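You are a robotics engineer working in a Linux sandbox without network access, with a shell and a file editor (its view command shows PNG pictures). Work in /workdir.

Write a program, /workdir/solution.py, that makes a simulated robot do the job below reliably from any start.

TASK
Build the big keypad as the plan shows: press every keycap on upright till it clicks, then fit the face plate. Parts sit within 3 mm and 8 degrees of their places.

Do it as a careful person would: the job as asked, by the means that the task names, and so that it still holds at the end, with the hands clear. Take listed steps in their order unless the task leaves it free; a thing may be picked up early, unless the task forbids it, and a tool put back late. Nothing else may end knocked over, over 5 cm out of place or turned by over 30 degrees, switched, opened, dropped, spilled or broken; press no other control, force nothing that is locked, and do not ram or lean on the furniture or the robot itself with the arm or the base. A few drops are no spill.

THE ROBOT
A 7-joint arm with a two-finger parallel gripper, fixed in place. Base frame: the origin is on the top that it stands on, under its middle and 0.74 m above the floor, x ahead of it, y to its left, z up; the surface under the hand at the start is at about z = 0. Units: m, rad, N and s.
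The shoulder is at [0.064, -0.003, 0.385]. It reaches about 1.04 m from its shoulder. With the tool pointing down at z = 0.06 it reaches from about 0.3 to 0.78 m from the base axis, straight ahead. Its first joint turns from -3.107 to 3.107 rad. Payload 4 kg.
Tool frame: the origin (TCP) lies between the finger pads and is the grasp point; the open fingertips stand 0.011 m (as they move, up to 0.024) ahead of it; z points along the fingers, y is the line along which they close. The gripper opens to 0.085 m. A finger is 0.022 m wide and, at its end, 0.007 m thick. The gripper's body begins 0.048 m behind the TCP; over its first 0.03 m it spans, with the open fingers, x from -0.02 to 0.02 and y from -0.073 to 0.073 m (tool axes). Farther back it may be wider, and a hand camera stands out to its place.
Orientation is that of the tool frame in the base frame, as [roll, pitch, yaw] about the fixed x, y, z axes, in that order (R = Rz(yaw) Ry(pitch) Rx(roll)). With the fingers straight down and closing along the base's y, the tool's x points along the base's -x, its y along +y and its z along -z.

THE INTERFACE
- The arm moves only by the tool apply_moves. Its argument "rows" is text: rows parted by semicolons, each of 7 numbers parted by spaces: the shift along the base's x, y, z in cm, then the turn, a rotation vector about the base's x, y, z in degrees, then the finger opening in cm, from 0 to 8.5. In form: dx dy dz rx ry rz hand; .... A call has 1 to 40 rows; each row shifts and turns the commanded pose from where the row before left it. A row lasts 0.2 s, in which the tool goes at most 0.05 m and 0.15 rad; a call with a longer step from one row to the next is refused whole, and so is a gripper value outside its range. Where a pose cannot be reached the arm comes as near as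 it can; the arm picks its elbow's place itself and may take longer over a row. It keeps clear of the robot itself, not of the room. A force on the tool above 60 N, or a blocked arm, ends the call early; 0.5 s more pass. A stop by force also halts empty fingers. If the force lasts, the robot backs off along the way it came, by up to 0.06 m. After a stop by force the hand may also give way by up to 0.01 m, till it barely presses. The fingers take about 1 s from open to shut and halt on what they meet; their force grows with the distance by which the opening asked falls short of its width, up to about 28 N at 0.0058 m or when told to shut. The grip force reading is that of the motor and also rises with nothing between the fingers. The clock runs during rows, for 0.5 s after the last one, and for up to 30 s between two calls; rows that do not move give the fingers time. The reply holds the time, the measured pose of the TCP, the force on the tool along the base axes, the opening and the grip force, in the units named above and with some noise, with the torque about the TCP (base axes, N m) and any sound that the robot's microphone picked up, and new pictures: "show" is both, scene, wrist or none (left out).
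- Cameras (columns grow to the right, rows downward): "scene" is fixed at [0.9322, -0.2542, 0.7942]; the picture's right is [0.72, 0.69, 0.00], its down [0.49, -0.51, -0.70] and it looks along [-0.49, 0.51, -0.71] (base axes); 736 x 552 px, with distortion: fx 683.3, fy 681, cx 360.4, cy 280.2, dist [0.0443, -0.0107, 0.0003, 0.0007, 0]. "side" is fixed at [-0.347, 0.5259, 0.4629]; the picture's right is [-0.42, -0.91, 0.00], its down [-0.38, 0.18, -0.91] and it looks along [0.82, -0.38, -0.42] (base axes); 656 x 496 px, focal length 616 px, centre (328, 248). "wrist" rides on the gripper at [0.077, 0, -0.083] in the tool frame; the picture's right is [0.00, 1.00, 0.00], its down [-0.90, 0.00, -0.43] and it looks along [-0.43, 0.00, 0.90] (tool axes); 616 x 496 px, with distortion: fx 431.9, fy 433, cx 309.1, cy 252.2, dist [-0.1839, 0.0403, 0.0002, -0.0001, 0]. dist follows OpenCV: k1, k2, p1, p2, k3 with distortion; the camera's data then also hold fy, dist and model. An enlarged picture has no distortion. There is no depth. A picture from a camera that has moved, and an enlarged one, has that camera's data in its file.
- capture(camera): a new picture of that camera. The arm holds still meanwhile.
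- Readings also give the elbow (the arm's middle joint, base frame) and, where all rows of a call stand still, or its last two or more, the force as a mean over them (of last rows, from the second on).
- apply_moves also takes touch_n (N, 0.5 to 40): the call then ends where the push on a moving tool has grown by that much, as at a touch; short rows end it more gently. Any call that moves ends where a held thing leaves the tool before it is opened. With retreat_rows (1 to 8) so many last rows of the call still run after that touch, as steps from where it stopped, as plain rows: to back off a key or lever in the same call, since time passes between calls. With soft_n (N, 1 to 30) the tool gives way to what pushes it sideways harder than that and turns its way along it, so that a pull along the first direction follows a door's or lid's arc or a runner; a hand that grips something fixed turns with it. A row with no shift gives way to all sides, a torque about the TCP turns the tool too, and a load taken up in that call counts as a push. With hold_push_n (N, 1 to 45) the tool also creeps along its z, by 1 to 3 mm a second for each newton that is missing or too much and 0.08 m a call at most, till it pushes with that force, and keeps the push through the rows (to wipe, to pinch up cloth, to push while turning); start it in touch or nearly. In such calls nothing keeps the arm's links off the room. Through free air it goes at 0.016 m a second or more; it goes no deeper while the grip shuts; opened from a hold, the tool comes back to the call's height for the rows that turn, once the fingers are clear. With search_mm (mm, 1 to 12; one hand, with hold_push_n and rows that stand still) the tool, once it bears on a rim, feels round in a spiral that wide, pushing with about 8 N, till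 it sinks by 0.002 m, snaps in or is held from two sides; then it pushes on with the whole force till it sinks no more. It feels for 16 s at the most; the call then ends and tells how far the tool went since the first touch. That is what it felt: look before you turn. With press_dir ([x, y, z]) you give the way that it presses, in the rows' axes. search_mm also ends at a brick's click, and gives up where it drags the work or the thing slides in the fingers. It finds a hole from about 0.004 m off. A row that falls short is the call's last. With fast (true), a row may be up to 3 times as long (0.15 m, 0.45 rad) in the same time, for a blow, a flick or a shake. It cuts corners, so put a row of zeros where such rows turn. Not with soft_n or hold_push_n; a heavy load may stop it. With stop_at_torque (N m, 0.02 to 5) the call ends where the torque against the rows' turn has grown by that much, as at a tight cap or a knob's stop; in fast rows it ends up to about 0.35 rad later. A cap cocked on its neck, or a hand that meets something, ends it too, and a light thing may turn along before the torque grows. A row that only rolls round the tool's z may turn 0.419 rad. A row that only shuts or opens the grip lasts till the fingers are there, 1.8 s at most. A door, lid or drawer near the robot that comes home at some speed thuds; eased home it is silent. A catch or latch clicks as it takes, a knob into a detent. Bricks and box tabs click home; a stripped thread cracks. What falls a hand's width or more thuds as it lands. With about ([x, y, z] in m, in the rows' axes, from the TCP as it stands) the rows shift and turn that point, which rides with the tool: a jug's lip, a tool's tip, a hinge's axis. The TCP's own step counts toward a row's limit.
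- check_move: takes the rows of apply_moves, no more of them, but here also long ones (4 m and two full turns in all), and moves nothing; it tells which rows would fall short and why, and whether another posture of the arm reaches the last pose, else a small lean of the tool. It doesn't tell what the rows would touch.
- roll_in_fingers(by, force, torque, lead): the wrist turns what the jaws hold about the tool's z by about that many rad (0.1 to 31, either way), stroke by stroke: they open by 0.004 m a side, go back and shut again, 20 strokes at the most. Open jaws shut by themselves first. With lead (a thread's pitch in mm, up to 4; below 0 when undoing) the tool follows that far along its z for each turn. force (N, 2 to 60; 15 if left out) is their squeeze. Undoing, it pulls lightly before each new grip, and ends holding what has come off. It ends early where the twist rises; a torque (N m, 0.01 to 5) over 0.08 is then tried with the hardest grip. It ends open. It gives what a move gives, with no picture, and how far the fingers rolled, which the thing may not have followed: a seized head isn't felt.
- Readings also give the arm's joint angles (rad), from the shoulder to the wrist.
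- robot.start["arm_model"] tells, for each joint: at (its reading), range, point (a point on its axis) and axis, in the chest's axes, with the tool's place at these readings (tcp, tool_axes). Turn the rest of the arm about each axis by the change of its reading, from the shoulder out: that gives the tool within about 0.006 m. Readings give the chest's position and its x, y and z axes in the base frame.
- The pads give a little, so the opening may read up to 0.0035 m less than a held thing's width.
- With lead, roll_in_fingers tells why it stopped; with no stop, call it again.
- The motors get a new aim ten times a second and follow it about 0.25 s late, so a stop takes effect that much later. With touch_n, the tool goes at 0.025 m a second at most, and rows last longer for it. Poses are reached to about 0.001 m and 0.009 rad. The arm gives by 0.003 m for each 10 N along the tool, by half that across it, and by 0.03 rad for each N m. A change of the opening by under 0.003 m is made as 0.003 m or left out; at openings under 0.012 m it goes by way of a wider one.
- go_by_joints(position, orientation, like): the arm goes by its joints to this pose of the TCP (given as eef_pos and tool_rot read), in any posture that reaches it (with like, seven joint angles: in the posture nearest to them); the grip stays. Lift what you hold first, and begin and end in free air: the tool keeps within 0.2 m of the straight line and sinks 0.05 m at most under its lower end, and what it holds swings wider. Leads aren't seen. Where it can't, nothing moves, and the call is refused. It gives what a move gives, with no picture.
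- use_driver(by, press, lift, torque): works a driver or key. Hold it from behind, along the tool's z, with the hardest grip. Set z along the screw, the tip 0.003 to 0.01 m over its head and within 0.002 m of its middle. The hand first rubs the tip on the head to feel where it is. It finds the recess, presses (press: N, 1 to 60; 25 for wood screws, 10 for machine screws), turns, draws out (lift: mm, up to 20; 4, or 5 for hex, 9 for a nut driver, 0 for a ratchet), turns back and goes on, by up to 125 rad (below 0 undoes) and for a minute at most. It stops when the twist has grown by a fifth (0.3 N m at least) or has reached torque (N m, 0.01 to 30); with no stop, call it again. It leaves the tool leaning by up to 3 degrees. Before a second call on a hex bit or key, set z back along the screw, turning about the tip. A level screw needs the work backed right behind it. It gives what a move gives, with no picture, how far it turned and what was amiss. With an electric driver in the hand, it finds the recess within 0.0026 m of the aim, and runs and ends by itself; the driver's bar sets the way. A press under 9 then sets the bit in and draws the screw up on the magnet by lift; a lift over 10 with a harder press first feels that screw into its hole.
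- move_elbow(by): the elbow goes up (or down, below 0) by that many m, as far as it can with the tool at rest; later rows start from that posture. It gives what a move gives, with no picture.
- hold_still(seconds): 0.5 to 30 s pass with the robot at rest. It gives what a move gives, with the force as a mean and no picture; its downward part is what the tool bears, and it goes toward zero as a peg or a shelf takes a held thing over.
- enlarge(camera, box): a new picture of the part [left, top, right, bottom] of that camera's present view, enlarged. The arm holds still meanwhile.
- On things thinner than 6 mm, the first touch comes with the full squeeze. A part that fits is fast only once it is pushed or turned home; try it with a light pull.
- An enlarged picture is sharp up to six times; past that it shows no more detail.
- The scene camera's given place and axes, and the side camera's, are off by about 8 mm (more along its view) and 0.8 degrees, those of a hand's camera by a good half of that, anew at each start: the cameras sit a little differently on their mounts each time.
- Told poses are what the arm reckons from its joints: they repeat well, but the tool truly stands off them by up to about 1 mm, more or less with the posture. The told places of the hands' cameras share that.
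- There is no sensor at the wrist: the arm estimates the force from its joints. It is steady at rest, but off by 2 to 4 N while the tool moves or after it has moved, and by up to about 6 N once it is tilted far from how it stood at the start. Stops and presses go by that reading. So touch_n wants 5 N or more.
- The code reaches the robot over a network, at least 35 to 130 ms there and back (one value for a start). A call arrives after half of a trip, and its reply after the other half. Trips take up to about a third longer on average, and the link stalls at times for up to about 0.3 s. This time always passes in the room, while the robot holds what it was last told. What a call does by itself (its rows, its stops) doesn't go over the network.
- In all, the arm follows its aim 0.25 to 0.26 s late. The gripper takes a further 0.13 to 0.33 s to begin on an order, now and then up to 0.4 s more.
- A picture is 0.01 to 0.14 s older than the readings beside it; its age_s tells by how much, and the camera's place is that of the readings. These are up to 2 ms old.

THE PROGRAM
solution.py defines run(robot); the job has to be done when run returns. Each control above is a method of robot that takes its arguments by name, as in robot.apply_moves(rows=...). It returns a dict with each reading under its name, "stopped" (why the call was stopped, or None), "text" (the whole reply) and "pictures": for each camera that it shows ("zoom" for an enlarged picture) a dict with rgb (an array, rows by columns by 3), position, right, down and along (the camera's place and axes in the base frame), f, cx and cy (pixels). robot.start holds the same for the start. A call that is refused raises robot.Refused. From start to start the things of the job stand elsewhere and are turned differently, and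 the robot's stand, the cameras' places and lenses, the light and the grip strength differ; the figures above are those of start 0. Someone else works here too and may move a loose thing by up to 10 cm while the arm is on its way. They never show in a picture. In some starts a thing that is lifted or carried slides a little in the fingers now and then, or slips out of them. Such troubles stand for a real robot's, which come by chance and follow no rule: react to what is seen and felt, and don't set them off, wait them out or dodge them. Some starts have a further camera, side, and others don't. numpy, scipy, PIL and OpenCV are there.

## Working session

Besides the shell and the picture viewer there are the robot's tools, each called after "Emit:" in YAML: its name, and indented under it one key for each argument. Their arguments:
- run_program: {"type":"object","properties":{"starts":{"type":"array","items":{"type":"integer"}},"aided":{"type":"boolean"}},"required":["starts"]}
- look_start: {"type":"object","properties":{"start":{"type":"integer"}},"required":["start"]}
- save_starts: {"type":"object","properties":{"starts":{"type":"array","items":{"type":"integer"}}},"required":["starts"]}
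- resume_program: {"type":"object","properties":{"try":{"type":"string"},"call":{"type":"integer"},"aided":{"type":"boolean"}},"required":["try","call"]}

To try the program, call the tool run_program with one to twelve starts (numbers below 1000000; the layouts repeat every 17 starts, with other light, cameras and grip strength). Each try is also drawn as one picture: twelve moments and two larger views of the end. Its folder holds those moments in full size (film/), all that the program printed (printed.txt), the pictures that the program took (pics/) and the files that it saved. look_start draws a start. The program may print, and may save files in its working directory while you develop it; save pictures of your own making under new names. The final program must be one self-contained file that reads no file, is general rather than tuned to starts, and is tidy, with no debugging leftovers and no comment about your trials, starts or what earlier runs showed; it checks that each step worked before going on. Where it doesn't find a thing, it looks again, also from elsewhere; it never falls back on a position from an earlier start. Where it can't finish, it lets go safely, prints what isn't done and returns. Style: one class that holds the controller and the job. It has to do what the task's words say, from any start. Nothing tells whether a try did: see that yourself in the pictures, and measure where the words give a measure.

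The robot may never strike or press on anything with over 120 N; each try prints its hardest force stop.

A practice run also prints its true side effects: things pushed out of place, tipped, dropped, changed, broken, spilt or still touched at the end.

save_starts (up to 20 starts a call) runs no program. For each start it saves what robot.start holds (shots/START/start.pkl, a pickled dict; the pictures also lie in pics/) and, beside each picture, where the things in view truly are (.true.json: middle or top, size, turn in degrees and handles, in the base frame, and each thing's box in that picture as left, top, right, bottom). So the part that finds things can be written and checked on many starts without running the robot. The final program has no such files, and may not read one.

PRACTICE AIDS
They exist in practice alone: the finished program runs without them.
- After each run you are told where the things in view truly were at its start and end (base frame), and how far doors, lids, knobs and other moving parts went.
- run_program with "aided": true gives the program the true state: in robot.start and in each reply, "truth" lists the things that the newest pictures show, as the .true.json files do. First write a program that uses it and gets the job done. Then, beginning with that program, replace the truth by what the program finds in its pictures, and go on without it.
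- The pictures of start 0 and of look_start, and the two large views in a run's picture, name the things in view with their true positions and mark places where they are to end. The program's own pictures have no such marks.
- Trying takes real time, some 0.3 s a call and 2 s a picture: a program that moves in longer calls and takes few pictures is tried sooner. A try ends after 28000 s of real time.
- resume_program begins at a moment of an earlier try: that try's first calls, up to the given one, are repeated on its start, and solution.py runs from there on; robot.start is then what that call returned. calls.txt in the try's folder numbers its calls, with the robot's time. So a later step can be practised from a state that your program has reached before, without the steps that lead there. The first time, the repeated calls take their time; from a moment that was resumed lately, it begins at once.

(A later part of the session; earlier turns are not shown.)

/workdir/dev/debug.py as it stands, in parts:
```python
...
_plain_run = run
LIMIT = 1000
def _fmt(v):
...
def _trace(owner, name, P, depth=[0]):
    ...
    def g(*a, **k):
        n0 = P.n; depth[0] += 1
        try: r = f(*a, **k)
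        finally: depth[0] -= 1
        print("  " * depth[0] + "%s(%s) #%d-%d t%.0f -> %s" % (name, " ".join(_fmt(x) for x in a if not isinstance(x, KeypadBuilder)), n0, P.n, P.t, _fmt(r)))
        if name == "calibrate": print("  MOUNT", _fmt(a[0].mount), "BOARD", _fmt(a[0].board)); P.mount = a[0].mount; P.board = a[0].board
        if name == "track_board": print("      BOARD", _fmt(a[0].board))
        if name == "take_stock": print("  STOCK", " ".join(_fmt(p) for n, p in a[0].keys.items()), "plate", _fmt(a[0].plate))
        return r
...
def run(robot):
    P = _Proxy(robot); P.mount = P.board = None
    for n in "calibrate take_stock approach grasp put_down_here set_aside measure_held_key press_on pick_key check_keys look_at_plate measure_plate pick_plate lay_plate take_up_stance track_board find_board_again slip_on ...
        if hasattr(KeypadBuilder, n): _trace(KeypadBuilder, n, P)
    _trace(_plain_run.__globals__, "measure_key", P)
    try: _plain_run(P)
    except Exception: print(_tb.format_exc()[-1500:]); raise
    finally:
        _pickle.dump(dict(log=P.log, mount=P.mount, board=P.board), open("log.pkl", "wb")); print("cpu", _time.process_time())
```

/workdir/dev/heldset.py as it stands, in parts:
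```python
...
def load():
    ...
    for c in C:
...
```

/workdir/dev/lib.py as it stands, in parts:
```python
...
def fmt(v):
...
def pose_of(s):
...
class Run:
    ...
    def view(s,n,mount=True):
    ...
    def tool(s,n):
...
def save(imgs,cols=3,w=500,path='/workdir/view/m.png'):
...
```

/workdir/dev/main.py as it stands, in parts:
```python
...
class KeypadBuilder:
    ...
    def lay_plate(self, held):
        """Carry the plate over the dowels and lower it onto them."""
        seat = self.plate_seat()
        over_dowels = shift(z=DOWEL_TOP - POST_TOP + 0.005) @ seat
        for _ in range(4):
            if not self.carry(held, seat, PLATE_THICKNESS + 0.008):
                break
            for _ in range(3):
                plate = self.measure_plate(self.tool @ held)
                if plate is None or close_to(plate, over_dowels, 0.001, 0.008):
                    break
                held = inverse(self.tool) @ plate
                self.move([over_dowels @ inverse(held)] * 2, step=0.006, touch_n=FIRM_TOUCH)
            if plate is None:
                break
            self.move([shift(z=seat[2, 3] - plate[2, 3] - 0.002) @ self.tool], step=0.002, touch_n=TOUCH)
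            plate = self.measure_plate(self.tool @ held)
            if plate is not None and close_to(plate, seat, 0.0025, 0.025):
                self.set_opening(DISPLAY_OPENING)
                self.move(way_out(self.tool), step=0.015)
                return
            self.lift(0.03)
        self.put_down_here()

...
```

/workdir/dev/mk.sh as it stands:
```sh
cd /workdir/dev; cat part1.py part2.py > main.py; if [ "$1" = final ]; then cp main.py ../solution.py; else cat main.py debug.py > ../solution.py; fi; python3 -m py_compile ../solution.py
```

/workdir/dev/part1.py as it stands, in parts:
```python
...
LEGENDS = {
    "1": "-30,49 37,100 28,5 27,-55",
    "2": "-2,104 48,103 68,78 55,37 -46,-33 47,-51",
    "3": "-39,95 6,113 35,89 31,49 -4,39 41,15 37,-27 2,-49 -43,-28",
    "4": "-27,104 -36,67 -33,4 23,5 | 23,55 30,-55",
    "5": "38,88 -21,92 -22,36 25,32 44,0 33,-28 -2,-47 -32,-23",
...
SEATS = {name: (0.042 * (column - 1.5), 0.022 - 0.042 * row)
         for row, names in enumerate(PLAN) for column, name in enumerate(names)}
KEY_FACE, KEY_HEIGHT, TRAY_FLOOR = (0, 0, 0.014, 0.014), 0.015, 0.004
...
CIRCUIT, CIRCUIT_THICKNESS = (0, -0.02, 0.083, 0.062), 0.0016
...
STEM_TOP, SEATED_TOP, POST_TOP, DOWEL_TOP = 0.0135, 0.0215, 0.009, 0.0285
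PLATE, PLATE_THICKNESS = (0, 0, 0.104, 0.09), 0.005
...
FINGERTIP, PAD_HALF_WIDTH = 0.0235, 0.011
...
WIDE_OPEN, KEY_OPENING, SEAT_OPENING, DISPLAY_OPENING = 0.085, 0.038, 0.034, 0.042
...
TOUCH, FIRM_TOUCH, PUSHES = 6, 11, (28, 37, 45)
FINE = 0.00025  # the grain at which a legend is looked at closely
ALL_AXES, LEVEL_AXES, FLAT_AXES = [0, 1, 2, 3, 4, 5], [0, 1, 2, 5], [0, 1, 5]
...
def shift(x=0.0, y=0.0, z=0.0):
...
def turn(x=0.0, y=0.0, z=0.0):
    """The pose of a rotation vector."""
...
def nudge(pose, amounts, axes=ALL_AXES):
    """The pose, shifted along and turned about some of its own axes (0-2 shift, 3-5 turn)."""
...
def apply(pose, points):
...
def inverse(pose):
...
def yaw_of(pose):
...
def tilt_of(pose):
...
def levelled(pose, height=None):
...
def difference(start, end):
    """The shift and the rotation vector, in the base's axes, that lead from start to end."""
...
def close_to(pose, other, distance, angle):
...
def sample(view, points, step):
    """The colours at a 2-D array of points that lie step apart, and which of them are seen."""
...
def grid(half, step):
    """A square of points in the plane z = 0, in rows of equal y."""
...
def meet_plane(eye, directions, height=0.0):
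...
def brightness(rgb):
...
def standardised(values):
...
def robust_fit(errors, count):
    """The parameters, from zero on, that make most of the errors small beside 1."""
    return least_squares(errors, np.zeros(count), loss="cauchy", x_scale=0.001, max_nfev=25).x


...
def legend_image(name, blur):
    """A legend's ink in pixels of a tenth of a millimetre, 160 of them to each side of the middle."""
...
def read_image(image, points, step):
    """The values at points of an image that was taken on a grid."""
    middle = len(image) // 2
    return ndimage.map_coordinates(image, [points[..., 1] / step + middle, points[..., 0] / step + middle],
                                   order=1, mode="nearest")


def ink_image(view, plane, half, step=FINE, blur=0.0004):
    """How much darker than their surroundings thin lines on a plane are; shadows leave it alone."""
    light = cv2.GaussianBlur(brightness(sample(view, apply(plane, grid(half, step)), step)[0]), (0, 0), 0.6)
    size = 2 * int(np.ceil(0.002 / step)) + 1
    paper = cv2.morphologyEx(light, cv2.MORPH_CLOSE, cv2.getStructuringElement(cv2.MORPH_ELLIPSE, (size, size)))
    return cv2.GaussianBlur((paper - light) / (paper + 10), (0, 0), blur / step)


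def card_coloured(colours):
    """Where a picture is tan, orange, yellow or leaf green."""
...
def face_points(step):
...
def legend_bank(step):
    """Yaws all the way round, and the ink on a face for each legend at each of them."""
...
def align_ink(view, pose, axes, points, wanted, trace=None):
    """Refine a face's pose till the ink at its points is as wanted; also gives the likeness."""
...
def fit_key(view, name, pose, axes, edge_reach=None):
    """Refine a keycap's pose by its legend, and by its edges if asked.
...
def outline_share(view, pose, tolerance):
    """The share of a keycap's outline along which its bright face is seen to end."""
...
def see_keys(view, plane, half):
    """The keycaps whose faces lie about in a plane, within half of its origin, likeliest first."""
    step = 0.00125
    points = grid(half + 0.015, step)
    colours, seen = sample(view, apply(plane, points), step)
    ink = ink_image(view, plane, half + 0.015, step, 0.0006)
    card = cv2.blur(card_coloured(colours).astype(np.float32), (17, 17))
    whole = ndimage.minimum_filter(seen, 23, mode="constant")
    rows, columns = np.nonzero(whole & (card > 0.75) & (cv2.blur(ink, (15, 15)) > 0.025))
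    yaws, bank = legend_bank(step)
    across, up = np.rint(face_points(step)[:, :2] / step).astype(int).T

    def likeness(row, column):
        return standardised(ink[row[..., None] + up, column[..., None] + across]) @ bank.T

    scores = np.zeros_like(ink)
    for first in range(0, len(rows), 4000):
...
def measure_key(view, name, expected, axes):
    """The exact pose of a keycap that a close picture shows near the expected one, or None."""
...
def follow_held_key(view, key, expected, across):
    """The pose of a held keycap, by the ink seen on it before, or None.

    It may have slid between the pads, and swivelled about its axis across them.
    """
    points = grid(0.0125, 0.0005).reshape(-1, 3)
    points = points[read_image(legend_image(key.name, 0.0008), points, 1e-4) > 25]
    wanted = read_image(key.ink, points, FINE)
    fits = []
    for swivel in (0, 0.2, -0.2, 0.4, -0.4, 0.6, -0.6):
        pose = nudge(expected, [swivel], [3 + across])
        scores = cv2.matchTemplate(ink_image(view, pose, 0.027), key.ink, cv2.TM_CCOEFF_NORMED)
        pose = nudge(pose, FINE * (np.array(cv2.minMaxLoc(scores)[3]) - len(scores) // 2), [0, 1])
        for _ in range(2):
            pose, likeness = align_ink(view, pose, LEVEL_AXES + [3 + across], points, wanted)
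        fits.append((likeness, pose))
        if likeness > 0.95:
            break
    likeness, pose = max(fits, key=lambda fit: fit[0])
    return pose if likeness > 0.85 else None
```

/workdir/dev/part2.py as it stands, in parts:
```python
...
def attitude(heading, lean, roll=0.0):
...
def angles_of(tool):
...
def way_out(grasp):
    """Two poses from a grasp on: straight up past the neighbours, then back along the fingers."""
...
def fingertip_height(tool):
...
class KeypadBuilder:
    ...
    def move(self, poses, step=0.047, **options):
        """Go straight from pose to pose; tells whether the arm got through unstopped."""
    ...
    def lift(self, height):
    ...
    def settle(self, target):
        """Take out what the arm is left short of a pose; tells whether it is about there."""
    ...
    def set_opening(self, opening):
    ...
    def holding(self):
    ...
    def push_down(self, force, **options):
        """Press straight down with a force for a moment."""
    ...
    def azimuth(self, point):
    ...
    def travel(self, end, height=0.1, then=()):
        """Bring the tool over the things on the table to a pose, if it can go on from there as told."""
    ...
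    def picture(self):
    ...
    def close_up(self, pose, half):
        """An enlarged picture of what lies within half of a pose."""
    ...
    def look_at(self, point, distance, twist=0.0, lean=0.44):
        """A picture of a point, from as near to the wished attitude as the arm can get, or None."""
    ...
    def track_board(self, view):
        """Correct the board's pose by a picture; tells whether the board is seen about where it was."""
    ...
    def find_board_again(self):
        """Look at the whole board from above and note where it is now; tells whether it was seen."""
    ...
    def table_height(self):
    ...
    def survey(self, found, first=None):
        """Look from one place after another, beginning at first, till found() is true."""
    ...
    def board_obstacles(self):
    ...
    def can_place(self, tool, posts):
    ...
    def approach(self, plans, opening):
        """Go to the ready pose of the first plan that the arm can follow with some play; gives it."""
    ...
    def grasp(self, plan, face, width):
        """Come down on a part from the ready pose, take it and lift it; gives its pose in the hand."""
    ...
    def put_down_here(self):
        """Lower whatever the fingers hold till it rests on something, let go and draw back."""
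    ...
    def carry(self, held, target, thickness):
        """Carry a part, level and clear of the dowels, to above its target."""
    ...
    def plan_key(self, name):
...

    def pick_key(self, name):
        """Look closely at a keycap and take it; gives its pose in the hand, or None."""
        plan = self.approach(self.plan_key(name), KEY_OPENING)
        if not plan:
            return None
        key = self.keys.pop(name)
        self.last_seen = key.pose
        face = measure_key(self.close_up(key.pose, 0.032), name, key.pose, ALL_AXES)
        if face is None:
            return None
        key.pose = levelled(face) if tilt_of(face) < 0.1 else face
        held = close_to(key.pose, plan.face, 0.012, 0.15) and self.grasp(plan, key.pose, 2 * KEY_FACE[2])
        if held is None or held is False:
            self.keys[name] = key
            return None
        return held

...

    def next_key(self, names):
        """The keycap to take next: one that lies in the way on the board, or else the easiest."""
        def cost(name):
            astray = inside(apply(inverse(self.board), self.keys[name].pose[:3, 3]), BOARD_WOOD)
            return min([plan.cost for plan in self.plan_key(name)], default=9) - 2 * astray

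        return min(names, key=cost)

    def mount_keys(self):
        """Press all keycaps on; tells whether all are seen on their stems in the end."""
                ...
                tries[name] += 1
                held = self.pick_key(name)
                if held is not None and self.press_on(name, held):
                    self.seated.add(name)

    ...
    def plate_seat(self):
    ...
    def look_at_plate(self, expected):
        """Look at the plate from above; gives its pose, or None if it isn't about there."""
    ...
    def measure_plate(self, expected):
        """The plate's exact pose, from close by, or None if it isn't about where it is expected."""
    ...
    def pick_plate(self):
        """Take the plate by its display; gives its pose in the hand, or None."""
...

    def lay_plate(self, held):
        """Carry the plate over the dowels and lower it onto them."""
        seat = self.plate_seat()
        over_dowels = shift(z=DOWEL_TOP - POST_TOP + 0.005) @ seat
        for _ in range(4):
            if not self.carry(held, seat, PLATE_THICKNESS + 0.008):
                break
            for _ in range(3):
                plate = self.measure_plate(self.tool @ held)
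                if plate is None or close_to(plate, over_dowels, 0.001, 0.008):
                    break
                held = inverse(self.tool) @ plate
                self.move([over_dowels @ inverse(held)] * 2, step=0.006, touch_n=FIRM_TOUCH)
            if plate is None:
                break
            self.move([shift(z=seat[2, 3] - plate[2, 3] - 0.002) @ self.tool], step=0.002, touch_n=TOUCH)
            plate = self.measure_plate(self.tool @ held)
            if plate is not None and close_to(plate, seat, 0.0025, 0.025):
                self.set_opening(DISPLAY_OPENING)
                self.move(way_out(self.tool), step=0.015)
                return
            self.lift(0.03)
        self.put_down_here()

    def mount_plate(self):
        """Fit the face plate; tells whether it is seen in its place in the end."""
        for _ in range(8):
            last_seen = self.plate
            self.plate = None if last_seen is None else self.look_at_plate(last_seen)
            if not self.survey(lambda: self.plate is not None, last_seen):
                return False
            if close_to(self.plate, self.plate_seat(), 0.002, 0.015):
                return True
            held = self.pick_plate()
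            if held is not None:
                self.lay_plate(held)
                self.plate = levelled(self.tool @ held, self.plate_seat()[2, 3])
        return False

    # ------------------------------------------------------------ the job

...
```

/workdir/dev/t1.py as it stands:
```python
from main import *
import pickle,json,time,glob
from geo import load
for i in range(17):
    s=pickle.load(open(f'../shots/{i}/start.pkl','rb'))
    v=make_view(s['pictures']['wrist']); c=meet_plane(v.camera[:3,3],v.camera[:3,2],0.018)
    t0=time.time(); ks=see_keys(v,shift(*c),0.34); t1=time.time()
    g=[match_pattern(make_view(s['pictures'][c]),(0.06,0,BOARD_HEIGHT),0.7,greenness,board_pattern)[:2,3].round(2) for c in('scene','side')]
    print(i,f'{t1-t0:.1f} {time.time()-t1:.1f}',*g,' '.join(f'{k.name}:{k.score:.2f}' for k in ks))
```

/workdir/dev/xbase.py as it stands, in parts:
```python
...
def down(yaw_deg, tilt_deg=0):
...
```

```bash
cd /workdir/dev; cat > t17.py <<'E'
from lib import *
from heldset import load
import time
C=load()
def follow(view, key, expected, across,iters,thr):
    points = grid(0.0125, 0.0005).reshape(-1, 3)
    points = points[read_image(legend_image(key.name, 0.0008), points, 1e-4) > 25]
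    wanted = read_image(key.ink, points, FINE)
    fits = []
    for swivel in (0, 0.2, -0.2, 0.4, -0.4, 0.6, -0.6):
        pose = nudge(expected, [swivel], [3 + across])
        scores = cv2.matchTemplate(ink_image(view, pose, 0.027), key.ink, cv2.TM_CCOEFF_NORMED)
        pose = nudge(pose, FINE * (np.array(cv2.minMaxLoc(scores)[3]) - len(scores) // 2), [0, 1])
        for _ in range(iters):
            pose, likeness = align_ink(view, pose, LEVEL_AXES + [3 + across], points, wanted)
        fits.append((likeness, pose))
        if likeness > thr:
            break
    likeness, pose = max(fits, key=lambda fit: fit[0])
    return pose,likeness
for iters,thr in ((2,0.95),(4,0.95),(3,2)):
  rng=np.random.default_rng(0); M=[]; t0=time.time()
  for r,name,h,n,v,t,v0,p0 in C:
    key=SimpleNamespace(name=name,ink=ink_image(v0,p0,0.0125)); across=np.abs(h[1,:2]).argmax()
    p,l0=follow(v,key,t@h,across,iters,thr)
    for k in range(2):
        e=t@shift(rng.uniform(-.006,.006),0,rng.uniform(-.008,.002))@h; e=nudge(e,[rng.uniform(-.45,.45)],[3+across])
        q,l=follow(v,key,e,across,iters,thr)
        M.append((round(np.linalg.norm(difference(p,q)[0])*1000,1),name,round(l0,3),round(l,3),fmt(inverse(p)@q)))
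  print(iters,thr,time.time()-t0); [print('  ',m) for m in sorted(M)[-5:]]
E
python3 t17.py
```

```text
2 0.95 14.25664734840393
   (np.float64(1.1), '3', np.float32(0.995), np.float32(0.995), '<0.0 -0.7 -0.9|0.0 0.0 -0.7>')
   (np.float64(1.5), '8', np.float32(0.955), np.float32(0.954), '<-0.0 0.9 1.2|-0.1 -0.1 0.9>')
   (np.float64(2.1), '4', np.float32(0.983), np.float32(0.979), '<-0.1 -1.3 -1.6|0.3 0.1 -1.5>')
   (np.float64(2.2), '5', np.float32(0.979), np.float32(0.979), '<-0.1 -0.8 2.0|-0.1 -0.0 -2.4>')
   (np.float64(8.2), '5', np.float32(0.979), np.float32(0.952), '<0.3 3.0 -7.7|0.5 -0.1 14.4>')
4 0.95 17.303367853164673
   (np.float64(0.6), '9', np.float32(0.987), np.float32(0.987), '<0.0 -0.4 -0.5|-0.1 -0.0 -0.5>')
   (np.float64(0.7), '8', np.float32(0.955), np.float32(0.954), '<-0.0 0.5 0.6|0.1 -0.1 0.5>')
   (np.float64(0.9), '6', np.float32(0.988), np.float32(0.988), '<-0.0 0.5 0.7|0.1 0.0 0.6>')
   (np.float64(2.2), '5', np.float32(0.979), np.float32(0.979), '<-0.1 -0.8 2.0|-0.1 -0.0 -2.4>')
   (np.float64(8.1), '5', np.float32(0.979), np.float32(0.953), '<0.2 3.0 -7.6|0.5 -0.1 14.0>')
3 2 64.55745887756348
   (np.float64(0.5), '4', np.float32(0.983), np.float32(0.983), '<0.0 0.3 0.4|-0.1 -0.1 0.4>')
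   (np.float64(0.5), '7', np.float32(0.998), np.float32(0.998), '<0.0 -0.4 -0.3|-0.0 -0.0 -0.1>')
   (np.float64(0.6), '9', np.float32(0.987), np.float32(0.987), '<-0.0 0.4 0.5|-0.0 0.0 0.4>')
   (np.float64(1.6), '5', np.float32(0.979), np.float32(0.979), '<-0.0 -0.6 1.5|-0.0 -0.0 -1.8>')
   (np.float64(2.2), '5', np.float32(0.979), np.float32(0.979), '<-0.1 -0.8 2.0|-0.1 -0.0 -2.4>')
```

```bash
cd /workdir/dev; python3 - <<'E'
s=open('part1.py').read()
s=s.replace('''order=1, mode="nearest")''','''output=float, order=1, mode="nearest")''')
s=s.replace('loss="cauchy", x_scale=0.001, max_nfev=25','loss="cauchy", x_scale="jac", max_nfev=25, ftol=1e-5')
open('part1.py','w').write(s)
E
sh mk.sh; sed -i 's/for iters,thr in .*/for iters,thr in ((1,0.95),(2,0.95),(2,2)):/' t17.py; python3 t17.py; python3 t13.py
```

```text
1 0.95 5.3591554164886475
   (np.float64(0.7), '3', np.float64(0.995), np.float64(0.993), '<-0.0 0.4 0.5|0.0 0.0 0.4>')
   (np.float64(0.7), '6', np.float64(0.989), np.float64(0.987), '<-0.0 0.4 0.5|0.0 0.0 0.4>')
   (np.float64(0.7), '6', np.float64(0.993), np.float64(0.991), '<0.0 0.4 0.6|0.1 -0.0 0.5>')
   (np.float64(0.9), '6', np.float64(0.994), np.float64(0.991), '<-0.0 0.5 0.7|0.1 -0.1 0.6>')
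   (np.float64(1.4), '6', np.float64(0.989), np.float64(0.98), '<-0.0 -0.8 -1.1|0.1 -0.0 -0.9>')
2 0.95 7.428622007369995
   (np.float64(0.4), '7', np.float64(0.998), np.float64(0.998), '<-0.0 -0.3 -0.2|-0.0 -0.0 -0.1>')
   (np.float64(0.4), '8', np.float64(0.955), np.float64(0.955), '<0.0 -0.2 -0.3|0.0 0.1 -0.2>')
   (np.float64(0.5), '3', np.float64(0.995), np.float64(0.995), '<0.0 -0.3 -0.4|-0.0 0.1 -0.3>')
   (np.float64(0.7), '6', np.float64(0.988), np.float64(0.988), '<-0.0 0.4 0.6|0.0 0.0 0.4>')
   (np.float64(1.3), '6', np.float64(0.988), np.float64(0.988), '<-0.0 -0.8 -1.0|0.0 -0.0 -0.6>')
2 2 36.460663080215454
   (np.float64(0.3), '9', np.float64(0.987), np.float64(0.987), '<0.0 -0.2 -0.2|-0.1 -0.0 -0.2>')
   (np.float64(0.3), '9', np.float64(0.997), np.float64(0.997), '<0.0 0.2 0.3|0.0 -0.1 0.2>')
   (np.float64(0.4), '7', np.float64(0.998), np.float64(0.998), '<-0.0 -0.3 -0.2|-0.0 -0.0 -0.1>')
   (np.float64(0.4), '8', np.float64(0.955), np.float64(0.955), '<0.0 -0.2 -0.3|0.0 0.1 -0.2>')
   (np.float64(0.4), '9', np.float64(0.997), np.float64(0.997), '<0.0 0.2 0.3|0.0 -0.0 0.2>')
mean [ 0.23  0.28  0.05  0.1  -0.12] std [0.48 0.54 0.41 0.33 0.64] max [1.1 1.5 0.9 1.  1.2] 13.322703123092651
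[0.34 0.36 0.36 0.4  0.42 0.43 0.52 0.57 0.64 0.74 0.76 1.41]
```

```bash
cd /workdir/dev; sed -i 's/        for _ in range(2):\n            pose, likeness/XX/' part1.py; python3 - <<'E'
s=open('part1.py').read()
s=s.replace('''        for _ in range(2):
            pose, likeness = align_ink''','''        for _ in range(3):
            pose, likeness = align_ink''')
open('part1.py','w').write(s)
E
sh mk.sh; python3 t1.py; cat > t18.py <<'E'
from lib import *
import re,time
for r in ('009_start0','009_start1/','009_start15'):
    R=Run(r); k=0
    for l in open(R.dir+'/printed.txt'):
        m=re.match(r'take_stock\(view\) #(\d+)',l)
        if m and k<5:
            k+=1; v=R.view(int(m[1])); t0=time.time(); c=meet_plane(v.camera[:3,3],v.camera[:3,2],0.0195)
            ks=see_keys(v,shift(*c),0.34); print(r,m[1],'%.1fs'%(time.time()-t0),' '.join('%s:%.2f,z%.0f'%(q.name,q.score,q.pose[2,3]*1e3) for q in ks))
    Z=[]
    for l in open(R.dir+'/printed.txt'):
        m=re.match(r'  measure_key\(view (\w+) (<.*?>) \[0 1 2 3 4 5\]\) #(\d+)',l)
        if m and int(m[3])<484:
            p=measure_key(R.view(int(m[3])),m[1],pose_of(m[2]),ALL_AXES)
            Z.append('x' if p is None else '%.1f/%.1f'%(p[2,3]*1e3,np.degrees(tilt_of(p))))
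    print(' '.join(Z))
E
python3 t18.py
```

```text
0 2.1 1.4 [0.45 0.27] [0.44 0.28] 6:0.10 9:0.09
1 2.1 1.1 [ 0.27 -0.38] [ 0.27 -0.43] 5:0.05 3:0.05
2 1.1 1.1 [0.45 0.25] [0.48 0.68] 3:0.09 8:0.06 5:0.06 Cancel:0.03
3 0.9 1.1 [0.44 0.28] [0.46 0.27] 3:0.09 5:0.06 8:0.05
4 1.5 1.7 [0.42 0.28] [0.46 0.26] 3:0.08 8:0.05 5:0.02
5 1.2 1.3 [0.47 0.27] [0.47 0.26] 3:0.05 8:0.03
6 1.0 1.7 [0.44 0.26] [0.44 0.27] 3:0.07 5:0.05 8:0.03
7 1.2 1.7 [0.45 0.25] [0.44 0.26] 3:0.07 8:0.05
8 1.4 1.6 [0.43 0.27] [0.43 0.28] 8:0.04 5:0.03
9 1.2 1.6 [0.45 0.28] [0.44 0.27] 3:0.07 8:0.02
10 0.9 1.6 [0.46 0.29] [0.46 0.26] 3:0.08 8:0.07 5:0.04
11 2.7 1.2 [0.45 0.26] [0.44 0.28] 3:0.08 8:0.07
12 1.7 1.2 [0.46 0.27] [0.47 0.27] 9:0.09 6:0.09 2:0.09 Confirm:0.05 3:0.01
13 1.0 1.1 [0.51 0.26] [0.5  0.27] 3:0.07 5:0.06
14 0.5 1.1 [0.46 0.26] [0.47 0.27] 3:0.05 8:0.01
15 1.0 1.1 [0.45 0.28] [0.44 0.27] 3:0.05
16 0.6 1.8 [0.44 0.26] [0.46 0.27] 
009_start0 26 2.2s Clear:0.18,z21 Confirm:0.12,z22 4:0.10,z20 2:0.10,z20 9:0.10,z20 6:0.10,z19 7:0.09,z22 1:0.09,z18
009_start0 29 1.7s Cancel:0.12,z20 5:0.10,z21 3:0.09,z22 8:0.09,z20
009_start0 189 2.3s 2:0.09,z50 9:0.09,z16 8:0.08,z20
009_start0 192 1.9s 6:0.09,z15 2:0.09,z50 Cancel:0.09,z21 8:0.08,z20
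009_start0 196 1.8s Confirm:0.11,z18 4:0.10,z16 9:0.10,z17 6:0.10,z15 2:0.09,z49
20.4/0.2 20.4/0.3 20.2/0.3 20.2/0.1 20.5/0.2 20.2/0.3 20.3/0.1 16.1/0.0 16.2/0.1
009_start1/ 26 5.4s Clear:0.17,z20 4:0.10,z19 6:0.09,z18 9:0.09,z19 2:0.09,z19 1:0.09,z16 Confirm:0.09,z20 7:0.08,z20
009_start1/ 29 5.7s 5:0.09,z19 3:0.09,z19 8:0.08,z18
009_start1/ 32 5.3s 5:0.09,z19
009_start1/ 36 3.6s 3:0.09,z19
009_start1/ 39 4.3s Cancel:0.10,z21 5:0.09,z17 8:0.09,z19
20.1/0.1 x 20.2/0.2 20.3/0.1 20.3/0.3 16.3/0.3 16.3/0.1 20.4/0.0 16.6/0.2 16.3/0.1 20.4/0.1 20.1/0.2 20.1/0.0 16.5/0.1 19.8/0.1 19.9/0.4 16.2/0.2 19.8/0.1 16.1/0.1 20.8/0.6 16.3/0.3
009_start15 26 1.9s Clear:0.17,z20 Confirm:0.11,z20 4:0.10,z18 9:0.10,z19 6:0.10,z17 2:0.10,z19 7:0.09,z21 1:0.09,z16
009_start15 29 1.2s 5:0.10,z17 3:0.09,z20 Cancel:0.09,z21 8:0.09,z15
009_start15 183 1.4s 2:0.09,z49 9:0.09,z17
009_start15 186 1.0s 4:0.09,z17 2:0.09,z49
009_start15 190 1.3s 4:0.10,z17 9:0.10,z16 6:0.10,z14
19.6/0.2 19.9/0.1 19.7/0.1 19.7/0.1 19.8/0.1 19.7/0.1 15.7/0.2 15.7/0.1 15.7/0.2
```

```bash
cd /workdir/dev; cat > t19.py <<'E'
from lib import *
R=Run('009_start1/'); imgs=[]
p=pose_of('<193.6 -703.5 20.4|-92.2 0.0 0.0>')
for n in (29,32,36,39):
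    v=R.view(n)
    q,s=fit_key(v,'Cancel',p,LEVEL_AXES)
    col=sample(v,apply(p,grid(0.022,0.0002)),0.0002)[0]
    print(n,fmt(q),round(s,3),outline_share(v,q,0.001),outline_share(v,p,0.002),card_coloured(col[40:180,40:180]).mean(),ink_image(v,p,0.009,0.00125,0.0006).mean())
    ink=ink_image(v,p,0.022)
    imgs+= [col[::-1].astype(np.uint8).copy(),np.dstack([np.clip(ink[::-1]*500,0,255).astype(np.uint8)]*3)]
    step=0.00125; yaws,bank=legend_bank(step); ink=ink_image(v,p,0.02,step,0.0006)
    t=(standardised(read_image(ink,face_points(step),step))@bank.T).reshape(12,-1); print(dict(zip(LEGENDS,t.max(1).round(2).tolist())))
save(imgs,4,250)
E
python3 t19.py
```

```text
29 <193.0 -702.9 19.0|-91.8 0.0 0.0> 0.092 1.0 1.0 1.0 0.011824485
{'1': 0.21, '2': 0.31, '3': 0.24, '4': 0.46, '5': 0.21, '6': 0.38, '7': 0.26, '8': 0.22, '9': 0.18, 'Cancel': 0.85, 'Clear': 0.72, 'Confirm': 0.75}
32 <193.9 -703.5 20.4|-92.0 0.0 0.0> 0.086 1.0 1.0 1.0 0.010897542
{'1': 0.2, '2': 0.31, '3': 0.27, '4': 0.42, '5': 0.22, '6': 0.37, '7': 0.28, '8': 0.21, '9': 0.22, 'Cancel': 0.81, 'Clear': 0.68, 'Confirm': 0.75}
36 <191.1 -668.2 50.5|-79.2 0.0 0.0> -0.436 0.0 0.0 0.9601530612244898 0.008067415
{'1': 0.16, '2': 0.2, '3': 0.21, '4': 0.1, '5': 0.2, '6': 0.18, '7': 0.16, '8': 0.13, '9': 0.29, 'Cancel': 0.17, 'Clear': 0.23, 'Confirm': 0.14}
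39 <192.5 -703.8 20.4|-91.9 0.0 0.0> 0.1 1.0 0.9821428571428571 1.0 0.027415149
{'1': 0.27, '2': 0.49, '3': 0.34, '4': 0.39, '5': 0.32, '6': 0.38, '7': 0.43, '8': 0.31, '9': 0.14, 'Cancel': 0.72, 'Clear': 0.71, 'Confirm': 0.52}
```

View /workdir/view/m.png

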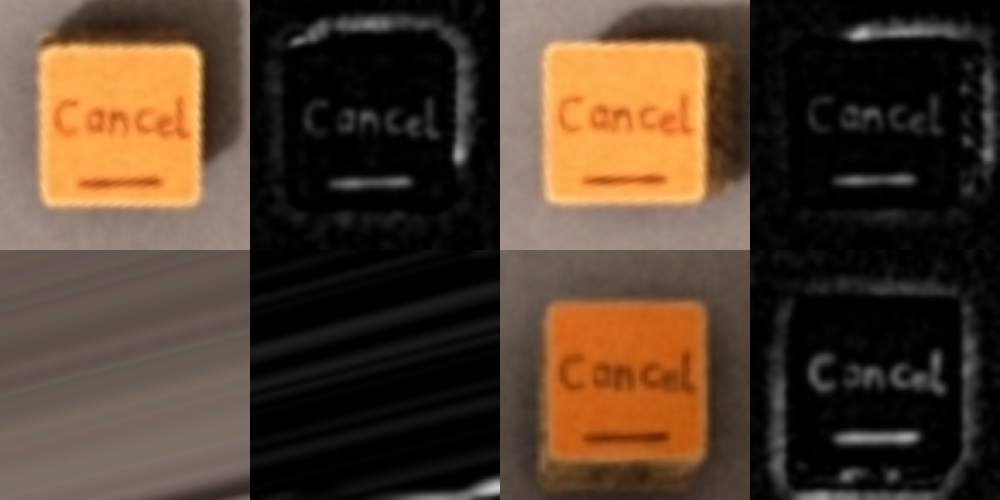

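```bash
cd /workdir/dev; python3 - <<'E'
s=open('part1.py').read()
s=s.replace('''    light = cv2.GaussianBlur(brightness(sample(view, apply(plane, grid(half, step)), step)[0]), (0, 0), 0.6)
''','''    colours = sample(view, apply(plane, grid(half, step)), step)[0]
    light = cv2.GaussianBlur(colours[..., :2].mean(-1), (0, 0), 0.6)
''')
s=s.replace('(cv2.blur(ink, (15, 15)) > 0.025)','(cv2.blur(ink, (15, 15)) > 0.012)')
open('part1.py','w').write(s)
E
sh mk.sh; python3 t18.py; python3 t13.py; python3 t1.py | cut -c1-150
```

```text
009_start0 26 1.9s Clear:0.18,z21 Confirm:0.14,z21 4:0.10,z20 2:0.10,z20 6:0.10,z18 9:0.10,z20 7:0.09,z22 1:0.09,z18
009_start0 29 1.5s Cancel:0.13,z21 5:0.10,z21 3:0.09,z21 8:0.09,z20
009_start0 189 1.8s 2:0.09,z50 9:0.09,z16 8:0.08,z20
009_start0 192 2.0s 6:0.09,z15 2:0.09,z50 Cancel:0.09,z21 8:0.08,z20
009_start0 196 2.1s Confirm:0.13,z18 4:0.10,z16 9:0.10,z16 6:0.10,z15 2:0.09,z49
20.4/0.2 20.4/0.3 20.2/0.3 20.2/0.2 20.5/0.2 20.2/0.3 20.3/0.1 16.1/0.0 16.2/0.1
009_start1/ 26 7.4s Clear:0.17,z20 4:0.10,z19 9:0.10,z19 6:0.09,z18 2:0.09,z19 1:0.09,z16 Confirm:0.09,z19 7:0.08,z20
009_start1/ 29 7.2s Cancel:0.10,z19 5:0.10,z19 3:0.09,z20 8:0.08,z18
009_start1/ 32 9.2s 5:0.09,z19 Cancel:0.08,z21
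009_start1/ 36 7.5s 3:0.09,z19
009_start1/ 39 8.1s Cancel:0.11,z21 5:0.09,z18 8:0.09,z19
20.1/0.1 x 20.2/0.1 20.3/0.1 20.3/0.3 16.3/0.2 16.3/0.1 20.4/0.0 16.6/0.2 16.3/0.0 20.4/0.1 20.1/0.2 20.1/0.0 16.5/0.0 19.8/0.1 19.9/0.3 16.2/0.1 19.8/0.1 16.1/0.1 20.8/0.6 16.3/0.3
009_start15 26 1.7s Clear:0.18,z20 Confirm:0.12,z20 4:0.10,z18 9:0.10,z19 2:0.10,z19 6:0.10,z17 7:0.09,z21 1:0.09,z16
009_start15 29 1.4s 5:0.10,z17 3:0.10,z20 Cancel:0.09,z21 8:0.09,z15
009_start15 183 2.1s 2:0.09,z49 9:0.09,z17
009_start15 186 1.7s 4:0.10,z17 2:0.09,z49
009_start15 190 1.7s 4:0.10,z17 9:0.10,z16 6:0.10,z14
19.6/0.2 19.9/0.2 19.7/0.1 19.7/0.1 19.8/0.1 19.7/0.1 15.7/0.2 15.7/0.1 15.7/0.2
mean [ 0.2   0.28  0.08  0.1  -0.11] std [0.48 0.54 0.39 0.29 0.63] max [1.2 1.5 0.9 0.8 1.2] 21.01462197303772
[0.27 0.31 0.36 0.37 0.4  0.42 0.52 0.54 0.59 0.59 0.75 0.76]
0 2.5 1.4 [0.45 0.27] [0.44 0.28] 6:0.10 9:0.09
1 7.7 1.5 [ 0.27 -0.38] [ 0.27 -0.43] 5:0.06 3:0.05
2 3.2 1.7 [0.45 0.25] [0.48 0.68] 3:0.09 8:0.06 5:0.06 Cancel:0.02
3 1.0 1.2 [0.44 0.28] [0.46 0.27] 3:0.09 5:0.06 8:0.05 Cancel:0.01
4 3.9 1.3 [0.42 0.28] [0.46 0.26] 3:0.08 8:0.05 5:0.02
5 1.5 1.4 [0.47 0.27] [0.47 0.26] 3:0.05 8:0.03
6 1.6 1.7 [0.44 0.26] [0.44 0.27] 3:0.07 5:0.05 8:0.03
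7 1.7 1.6 [0.45 0.25] [0.44 0.26] 3:0.07 8:0.05
8 1.4 1.6 [0.43 0.27] [0.43 0.28] 8:0.04 5:0.03
9 2.2 1.6 [0.45 0.28] [0.44 0.27] 3:0.07 8:0.03
10 1.1 1.5 [0.46 0.29] [0.46 0.26] 3:0.08 8:0.07 5:0.04
11 6.4 1.6 [0.45 0.26] [0.44 0.28] 3:0.08 8:0.07 Cancel:0.01
12 2.7 1.1 [0.46 0.27] [0.47 0.27] 9:0.09 6:0.09 2:0.09 Confirm:0.02 3:0.01
13 1.7 1.4 [0.51 0.26] [0.5  0.27] 3:0.07 5:0.06 Cancel:0.02
14 1.6 1.4 [0.46 0.26] [0.47 0.27] 3:0.05 Cancel:0.02 8:0.01
15 1.2 0.9 [0.45 0.28] [0.44 0.27] 3:0.05 Cancel:0.03
16 0.8 0.9 [0.44 0.26] [0.46 0.27] 
```

```bash
cd /workdir/dev; python3 - <<'E'
s=open('part2.py').read()
a=s.index('    def pick_key(self'); b=s.index('    def next_key(self')
s=s[:a]+'''    def pick_key(self, key):
        """Look closely at a keycap and take it; gives its pose in the hand, or None."""
        plan = self.approach(self.plan_key(key.name), KEY_OPENING)
        if not plan:
            return None
        view = self.close_up(key.pose, 0.032)
        face = measure_key(view, key.name, key.pose, ALL_AXES)
        held, self.last_seen = None, key.pose
        if face is not None:
            key.pose = levelled(face) if tilt_of(face) < 0.1 else face
            key.ink = ink_image(view, key.pose, 0.0125)
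            if close_to(key.pose, plan.face, 0.012, 0.15) and not self.on_stem(key):
                held = self.grasp(plan, key.pose, 2 * KEY_FACE[2])
        if face is None or held is not None:
            del self.keys[key.name]
        return held

    def on_stem(self, key):
        seat = self.seat(key.name)
        return close_to(shift(z=seat[2, 3] - key.pose[2, 3]) @ key.pose, seat, 0.004, 0.14)

    def measure_held_key(self, key, held):
        """Where a keycap now sits in the fingers, or None."""
        expected = self.tool @ held
        face = follow_held_key(self.close_up(expected, 0.028), key, expected, np.abs(held[1, :2]).argmax())
        return None if face is None else inverse(self.tool) @ face

    def hover_over_stem(self, key, held):
        """Carry a keycap to its stem and look at both; gives its pose in the hand, or None."""
        for _ in range(3):
            seat = self.seat(key.name)
            if not (self.can_place(seat @ inverse(held), self.board_obstacles()) and self.carry(held, seat, KEY_HEIGHT)):
                break
            if self.track_board(self.picture()):
                return self.measure_held_key(key, held)
            if not self.find_board_again():
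                break
        return None

    def slip_onto_stem(self, key, held, feel):
        """Lower a keycap till its stem is in it, feeling round for it if told; tells whether it is."""
        seat = self.seat(key.name)
        home = seat @ inverse(held)
        over_stem = shift(z=STEM_TOP + KEY_HEIGHT - SEATED_TOP + 0.004) @ home
        if not (self.move([shift(z=0.022) @ over_stem, over_stem, over_stem], step=0.012, touch_n=FIRM_TOUCH)
                and self.settle(over_stem)):
            return False
        self.move([shift(z=-0.007) @ home], step=0.002, touch_n=FIRM_TOUCH)
        if feel and self.tool[2, 3] - home[2, 3] > 0.0055:
            self.push_down(FIRM_TOUCH, search_mm=4)
        if self.clicked or not self.holding():
            return self.clicked
        held = self.measure_held_key(key, held)
        return held is not None and close_to(self.tool @ held, shift(z=0.0005) @ seat, 0.0032, 0.1)

    def press_home(self, name):
        """Press a keycap with the shut fingertips till it clicks; tells whether it is home."""
        face = self.seat(name)[:3, 3]
        self.opening = 0.0
        for heading in (angles_of(self.tool)[0], self.azimuth(face)):
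            on_face = shift(*face) @ attitude(heading, 0) @ shift(z=-FINGERTIP)
            if self.travel(shift(z=0.025) @ on_face, then=[on_face]):
                break
        else:
            return False
        self.set_opening(0.0)
        self.move([shift(z=-0.007) @ on_face], step=0.004, touch_n=TOUCH)
        self.clicked = False
        pressed = abs(self.tool[2, 3] - on_face[2, 3]) < 0.004
        for force in PUSHES:
            if pressed and not self.clicked:
                self.push_down(force)
        self.lift(0.05)
        return pressed

    def press_on(self, key, held):
        """Put the held keycap on its stem and press it home; tells whether it is."""
        self.clicked = False
        for attempt in range(4):
            measured = self.hover_over_stem(key, held)
            if measured is None:
                break
            held = measured
            home = self.seat(key.name) @ inverse(held)
            if not self.can_place(home, self.board_obstacles()) or fingertip_height(home) < self.board[2, 3] + 0.004:
                break
            if self.slip_onto_stem(key, held, feel=attempt >= 2):
                self.last_seen = self.seat(key.name)
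                self.set_opening(SEAT_OPENING)
                self.lift(0.03)
                return self.clicked or self.press_home(key.name)
            self.lift(0.02)
        self.set_aside(key, held)
        return False

    def set_aside(self, key, held):
        """Set a keycap down on the free table before the board, where it is easy to take anew."""
        self.move([self.tool])
        obstacles = self.obstacles()
        for y, x in product((-0.17, -0.24, -0.31), (0.08, 0.0, 0.16, -0.08)):
            spot = levelled(self.board @ shift(x, y), self.table_height() + KEY_HEIGHT)
            if self.holding() and np.linalg.norm(obstacles[:, :2] - spot[:2, 3], axis=1).min() > 0.05:
                if self.carry(held, spot, KEY_HEIGHT):
                    self.keys[key.name] = SimpleNamespace(name=key.name, pose=spot, score=0)
                    break
        self.last_seen = self.tool @ held
        self.put_down_here()

    def check_keys(self):
        """Look at the board; gives the names of the keycaps that are seen upright on their stems."""
        good = set()
        for twist in (0.0, 0.8, -0.8):
            view = len(good) < len(SEATS) and self.look_at(apply(self.board, (*CIRCUIT[:2], 0)), 0.23, twist)
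            if view and (self.track_board(view) or self.find_board_again()):
                view = self.close_up(self.board @ shift(*CIRCUIT[:2], SEATED_TOP), 0.085)
                for name in set(SEATS) - good:
                    pose, score = fit_key(view, name, self.seat(name), FLAT_AXES)
                    if score > 0 and close_to(pose, self.seat(name), 0.0025, 0.1):
                        good.add(name)
        return good

    def mount_key(self, key):
        """Bring a keycap home on its stem; tells whether it is."""
        if self.on_stem(key):
            return self.press_home(self.keys.pop(key.name).name)
        held = self.pick_key(key)
        return held is not None and self.press_on(key, held)

'''+s[b:]
s=s.replace('''                held = self.pick_key(name)
                if held is not None and self.press_on(name, held):
''','''                if self.mount_key(self.keys[name]):
''')
a=s.index('    def lay_plate(self'); b=s.index('    # ------------------------------------------------------------ the job')
s=s[:a]+'''    def lay_plate(self, held):
        """Carry the plate to the board and lower it onto the dowels; tells whether it is down."""
        thickness = PLATE_THICKNESS + 0.008
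        if not (self.carry(held, self.plate_seat() @ shift(y=-0.085), thickness) and self.track_board(self.picture())):
            return False
        seat = self.plate_seat()
        over_dowels = shift(z=DOWEL_TOP - POST_TOP + 0.005) @ seat
        if not self.carry(held, seat, thickness):
            return False
        for _ in range(4):
            plate = self.measure_plate(self.tool @ held)
            if plate is None:
                return False
            held = inverse(self.tool) @ plate
            if close_to(plate, over_dowels, 0.0012, 0.01):
                break
            self.move([over_dowels @ inverse(held)] * 2, step=0.006, touch_n=FIRM_TOUCH)
        self.move([shift(z=-0.002) @ seat @ inverse(held)], step=0.002, touch_n=TOUCH)
        plate = self.measure_plate(self.tool @ held)
        if plate is not None and close_to(plate, seat, 0.004, 0.03):
            self.set_opening(SEAT_OPENING)
            self.move(way_out(self.tool), step=0.015)
            return True
        self.lift(over_dowels[2, 3] - (self.tool @ held)[2, 3] + 0.01)
        return False

    def plate_is_fitted(self):
        """Whether the plate lies level at the height of the posts, which it only can round the keys."""
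        seat = self.plate_seat()
        return close_to(self.plate, shift(*self.plate[:2, 3], seat[2, 3]) @ turn(z=yaw_of(self.plate)), 0.0025, 0.03)

    def mount_plate(self):
        """Fit the face plate; tells whether it is seen in its place in the end."""
        for _ in range(8):
            last_seen = self.plate
            self.plate = None if last_seen is None else self.look_at_plate(last_seen)
            if not self.survey(lambda: self.plate is not None, last_seen):
                return False
            if self.plate_is_fitted():
                return True
            held = self.pick_plate()
            if held is None:
                continue
            if self.lay_plate(held):
                self.plate = self.plate_seat()
                continue
            self.move([self.tool])
            if not (self.holding() and self.carry(held, self.plate, PLATE_THICKNESS + 0.008)):
                self.plate = self.tool @ held
            self.put_down_here()
            self.find_board_again()
        return False

'''+s[b:]
open('part2.py','w').write(s)

s=open('debug.py').read()
s=s.replace('LIMIT = 1000','LIMIT = 900')
s=s.replace('''    except Exception: print(_tb.format_exc()[-1500:]); raise
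''','''    except SystemError: print("LIMIT")
    except Exception: print("EXC", _tb.format_exc()[-900:])
''')
s=s.replace('''print("  STOCK", " ".join(_fmt(p) for n, p in a[0].keys.items()), "plate", _fmt(a[0].plate))''','''print("  STOCK", " ".join("%s(%.0f,%.0f,%.0f)" % (n, *(p.pose[:3, 3] * 1e3)) for n, p in a[0].keys.items()), "plate", _fmt(a[0].plate))''')
s=s.replace('''print("cpu", _time.process_time())''','''print("cpu %.0f t %.0f" % (_time.process_time(), P.t))''')
open('debug.py','w').write(s)
E
sh mk.sh; cat kin.py | head -70
```

```text
from lib import *
import time
def truth(i):
    out={}
    for f in glob.glob(f'/workdir/shots/{i}/pics/*.true.json'):
        for t in json.load(open(f))['things']:
            if 'centre' in t: t['middle']=t['centre']; t['turn']=t.get('yaw',0); out[(t['name'],tuple(t['middle']))]=t
    return list(out.values())
class Fake:
    class Refused(Exception): pass
    def __init__(s,i):
        s.start=pickle.load(open(f'/workdir/shots/{i}/start.pkl','rb')); s.arm=arm_model(s.start)
        s.p=posture_at(s.arm,np.array(s.start['joint angles'])); s.t=0; s.worst=9; s.swings=0; s.w=0.085; s.checks=0; s.lim=9
        T=truth(i); b=([t for t in T if t['name']=='switch board']+[dict(middle=(0.27,-0.40),turn=-90) if i==1 else dict(middle=(0.45,0.27),turn=0)])[0]
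        s.board=shift(*b['middle'][:2],0.0285)@turn(z=np.radians(b['turn'])); s.T=T; s.watch(s.p); s.first=s.worst
    def watch(s,p):
        _,y,z=apply(inverse(s.board),np.vstack([np.linspace(p.elbow,p.wrist,15),np.linspace(p.elbow,p.shoulder,9)])).T
        d=np.hypot(np.maximum(0.055-y,0),np.maximum(0.652-z,0)).min()
        s.lim=min(s.lim,np.minimum(p.joints-s.arm.limits[:,0],s.arm.limits[:,1]-p.joints).min())
        s.worst=min(s.worst,d)
    def reply(s):
        return {'eef_pos':s.p.tool[:3,3].tolist(),'tool_rot':Rotation.from_matrix(s.p.tool[:3,:3]).as_euler('xyz').tolist(),'joint angles':s.p.joints.tolist(),'stopped':None,'gripper_width':s.w}
    def path(s,rows):
        T=s.p.tool; out=[]
        for row in rows.split(';'):
            r=np.array(row.split(),float); T=shift(*(T[:3,3]+r[:3]/100))@turn(*np.radians(r[3:6]))@shift(*-T[:3,3])@T; out.append(T)
        s.w=max(r[6]/100,0.028); assert len(out)<=40,len(out); return out
    def apply_moves(s,rows,**k):
        s.watch(s.p); P=s.path(rows)
        for p in follow(s.arm,s.p,steps([s.p.tool]+P,0.03,0.08)): s.p=p; s.watch(p)
        s.t+=0.6+0.2*len(P); return s.reply()
    def check_move(s,rows):
        s.checks+=1; P=s.path(rows); return {}
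    def move_elbow(s,by):
        z=s.p.elbow[2]+by; s.swings+=1; sg=np.sign(swivel_of(s.p))*-np.sign(by)
        for _ in range(100):
            if (s.p.elbow[2]-z)*by>=0 or (by>0 and abs(swivel_of(s.p))<0.2): break
            s.p=swing_elbow(s.arm,s.p,0.03*sg)[-1]; s.watch(s.p)
        s.t+=2; return s.reply()
    def go_by_joints(s,position,orientation,like):
        s.dev=0
        for q in np.linspace(s.p.joints,like,20): p=posture_at(s.arm,q); s.watch(p); s.dev=max(s.dev,np.linalg.norm(p.tool[:3,3]-position))
        s.p=p; s.t+=4; return s.reply()
    def capture(s,camera): return {'pictures':s.start['pictures']}
if __name__=='__main__':
  for i in map(int,sys.argv[1:] or range(17)):
    t0=time.process_time(); F=Fake(i); b=KeypadBuilder(F); b.bench=next(b.board_guesses()); err=fmt(inverse(F.board)@b.bench); b.take_up_stance()
    b.board=F.board; log=['stance %.2f t%.0f'%(swivel_of(b.posture()),F.t)]
    for tw,le in((0, 0.5), (0, -0.2), (-1.5, 0.15), (0, 0.15), (1.5, 0.15)):
        if not b.look_at(apply(b.board,(0,-0.02,0)),0.22,tw,le): log.append('nolook')
    for x,y in LOOKOUTS[:3]:
        if not b.look_at(apply(b.board,(x,y,-0.013)),0.3): log.append('nolook%s'%x)
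    log.append('t%.0f sw%d'%(F.t,F.swings))
    ks=[t for t in F.T if 'keycap' in t['name'] and 'tray' not in t['name']]
    for n,t in zip(SEATS,ks): b.keys[n]=SimpleNamespace(name=n,score=0,pose=shift(*t['middle'])@shift(z=0.0075)@turn(z=np.radians(t['turn'])))
    t=[t for t in F.T if t['name']=='face plate'][0]; b.plate=shift(*t['middle'][:2],t['foot_top_z'][0]+0.005)@turn(z=np.radians(t['turn']))
    while b.keys:
        n=b.next_key(list(b.keys)); pl=b.approach(b.plan_key(n),KEY_OPENING); k=b.keys.pop(n)
        if not pl: log.append('NOAPPROACH'+fmt(k.pose)); continue
        held=b.grasp(pl,k.pose,0.028); d=b.can_place(b.seat(n)@inverse(held),b.board_obstacles())
        if d and not b.carry(held,b.seat(n),KEY_HEIGHT): log.append('NOCARRY')
        if not d:
            b.set_aside(n,held); 
            if n not in b.keys: log.append('NOASIDE')
        else: b.seated.add(n)
        if pl.lean or pl.cost>0.4 : log.append('%d/%.0f/%.1f%s'%(pl.side,np.degrees(pl.lean),pl.cost,'' if d else '*'))
    D=shift(*DISPLAY[:2],DISPLAY_HEIGHT); pl=b.approach(b.plan_grasps('plate',b.plate@D,b.plate_seat()@D,(0,2),(0.018,),DISPLAY_OPENING),DISPLAY_OPENING)
    log.append('plate %d/%.0f/%.1f'%(pl.side,np.degrees(pl.lean),pl.cost) if pl else 'NOPLATE')
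    print(i,err,len(ks),'shelf %.3f/%.3f lim %.2f dev %.2f swings %d t %.0f cpu %.0f'%(F.first,F.worst,F.lim,getattr(F,'dev',0),F.swings,F.t,time.process_time()-t0),' '.join(log),flush=True)
```

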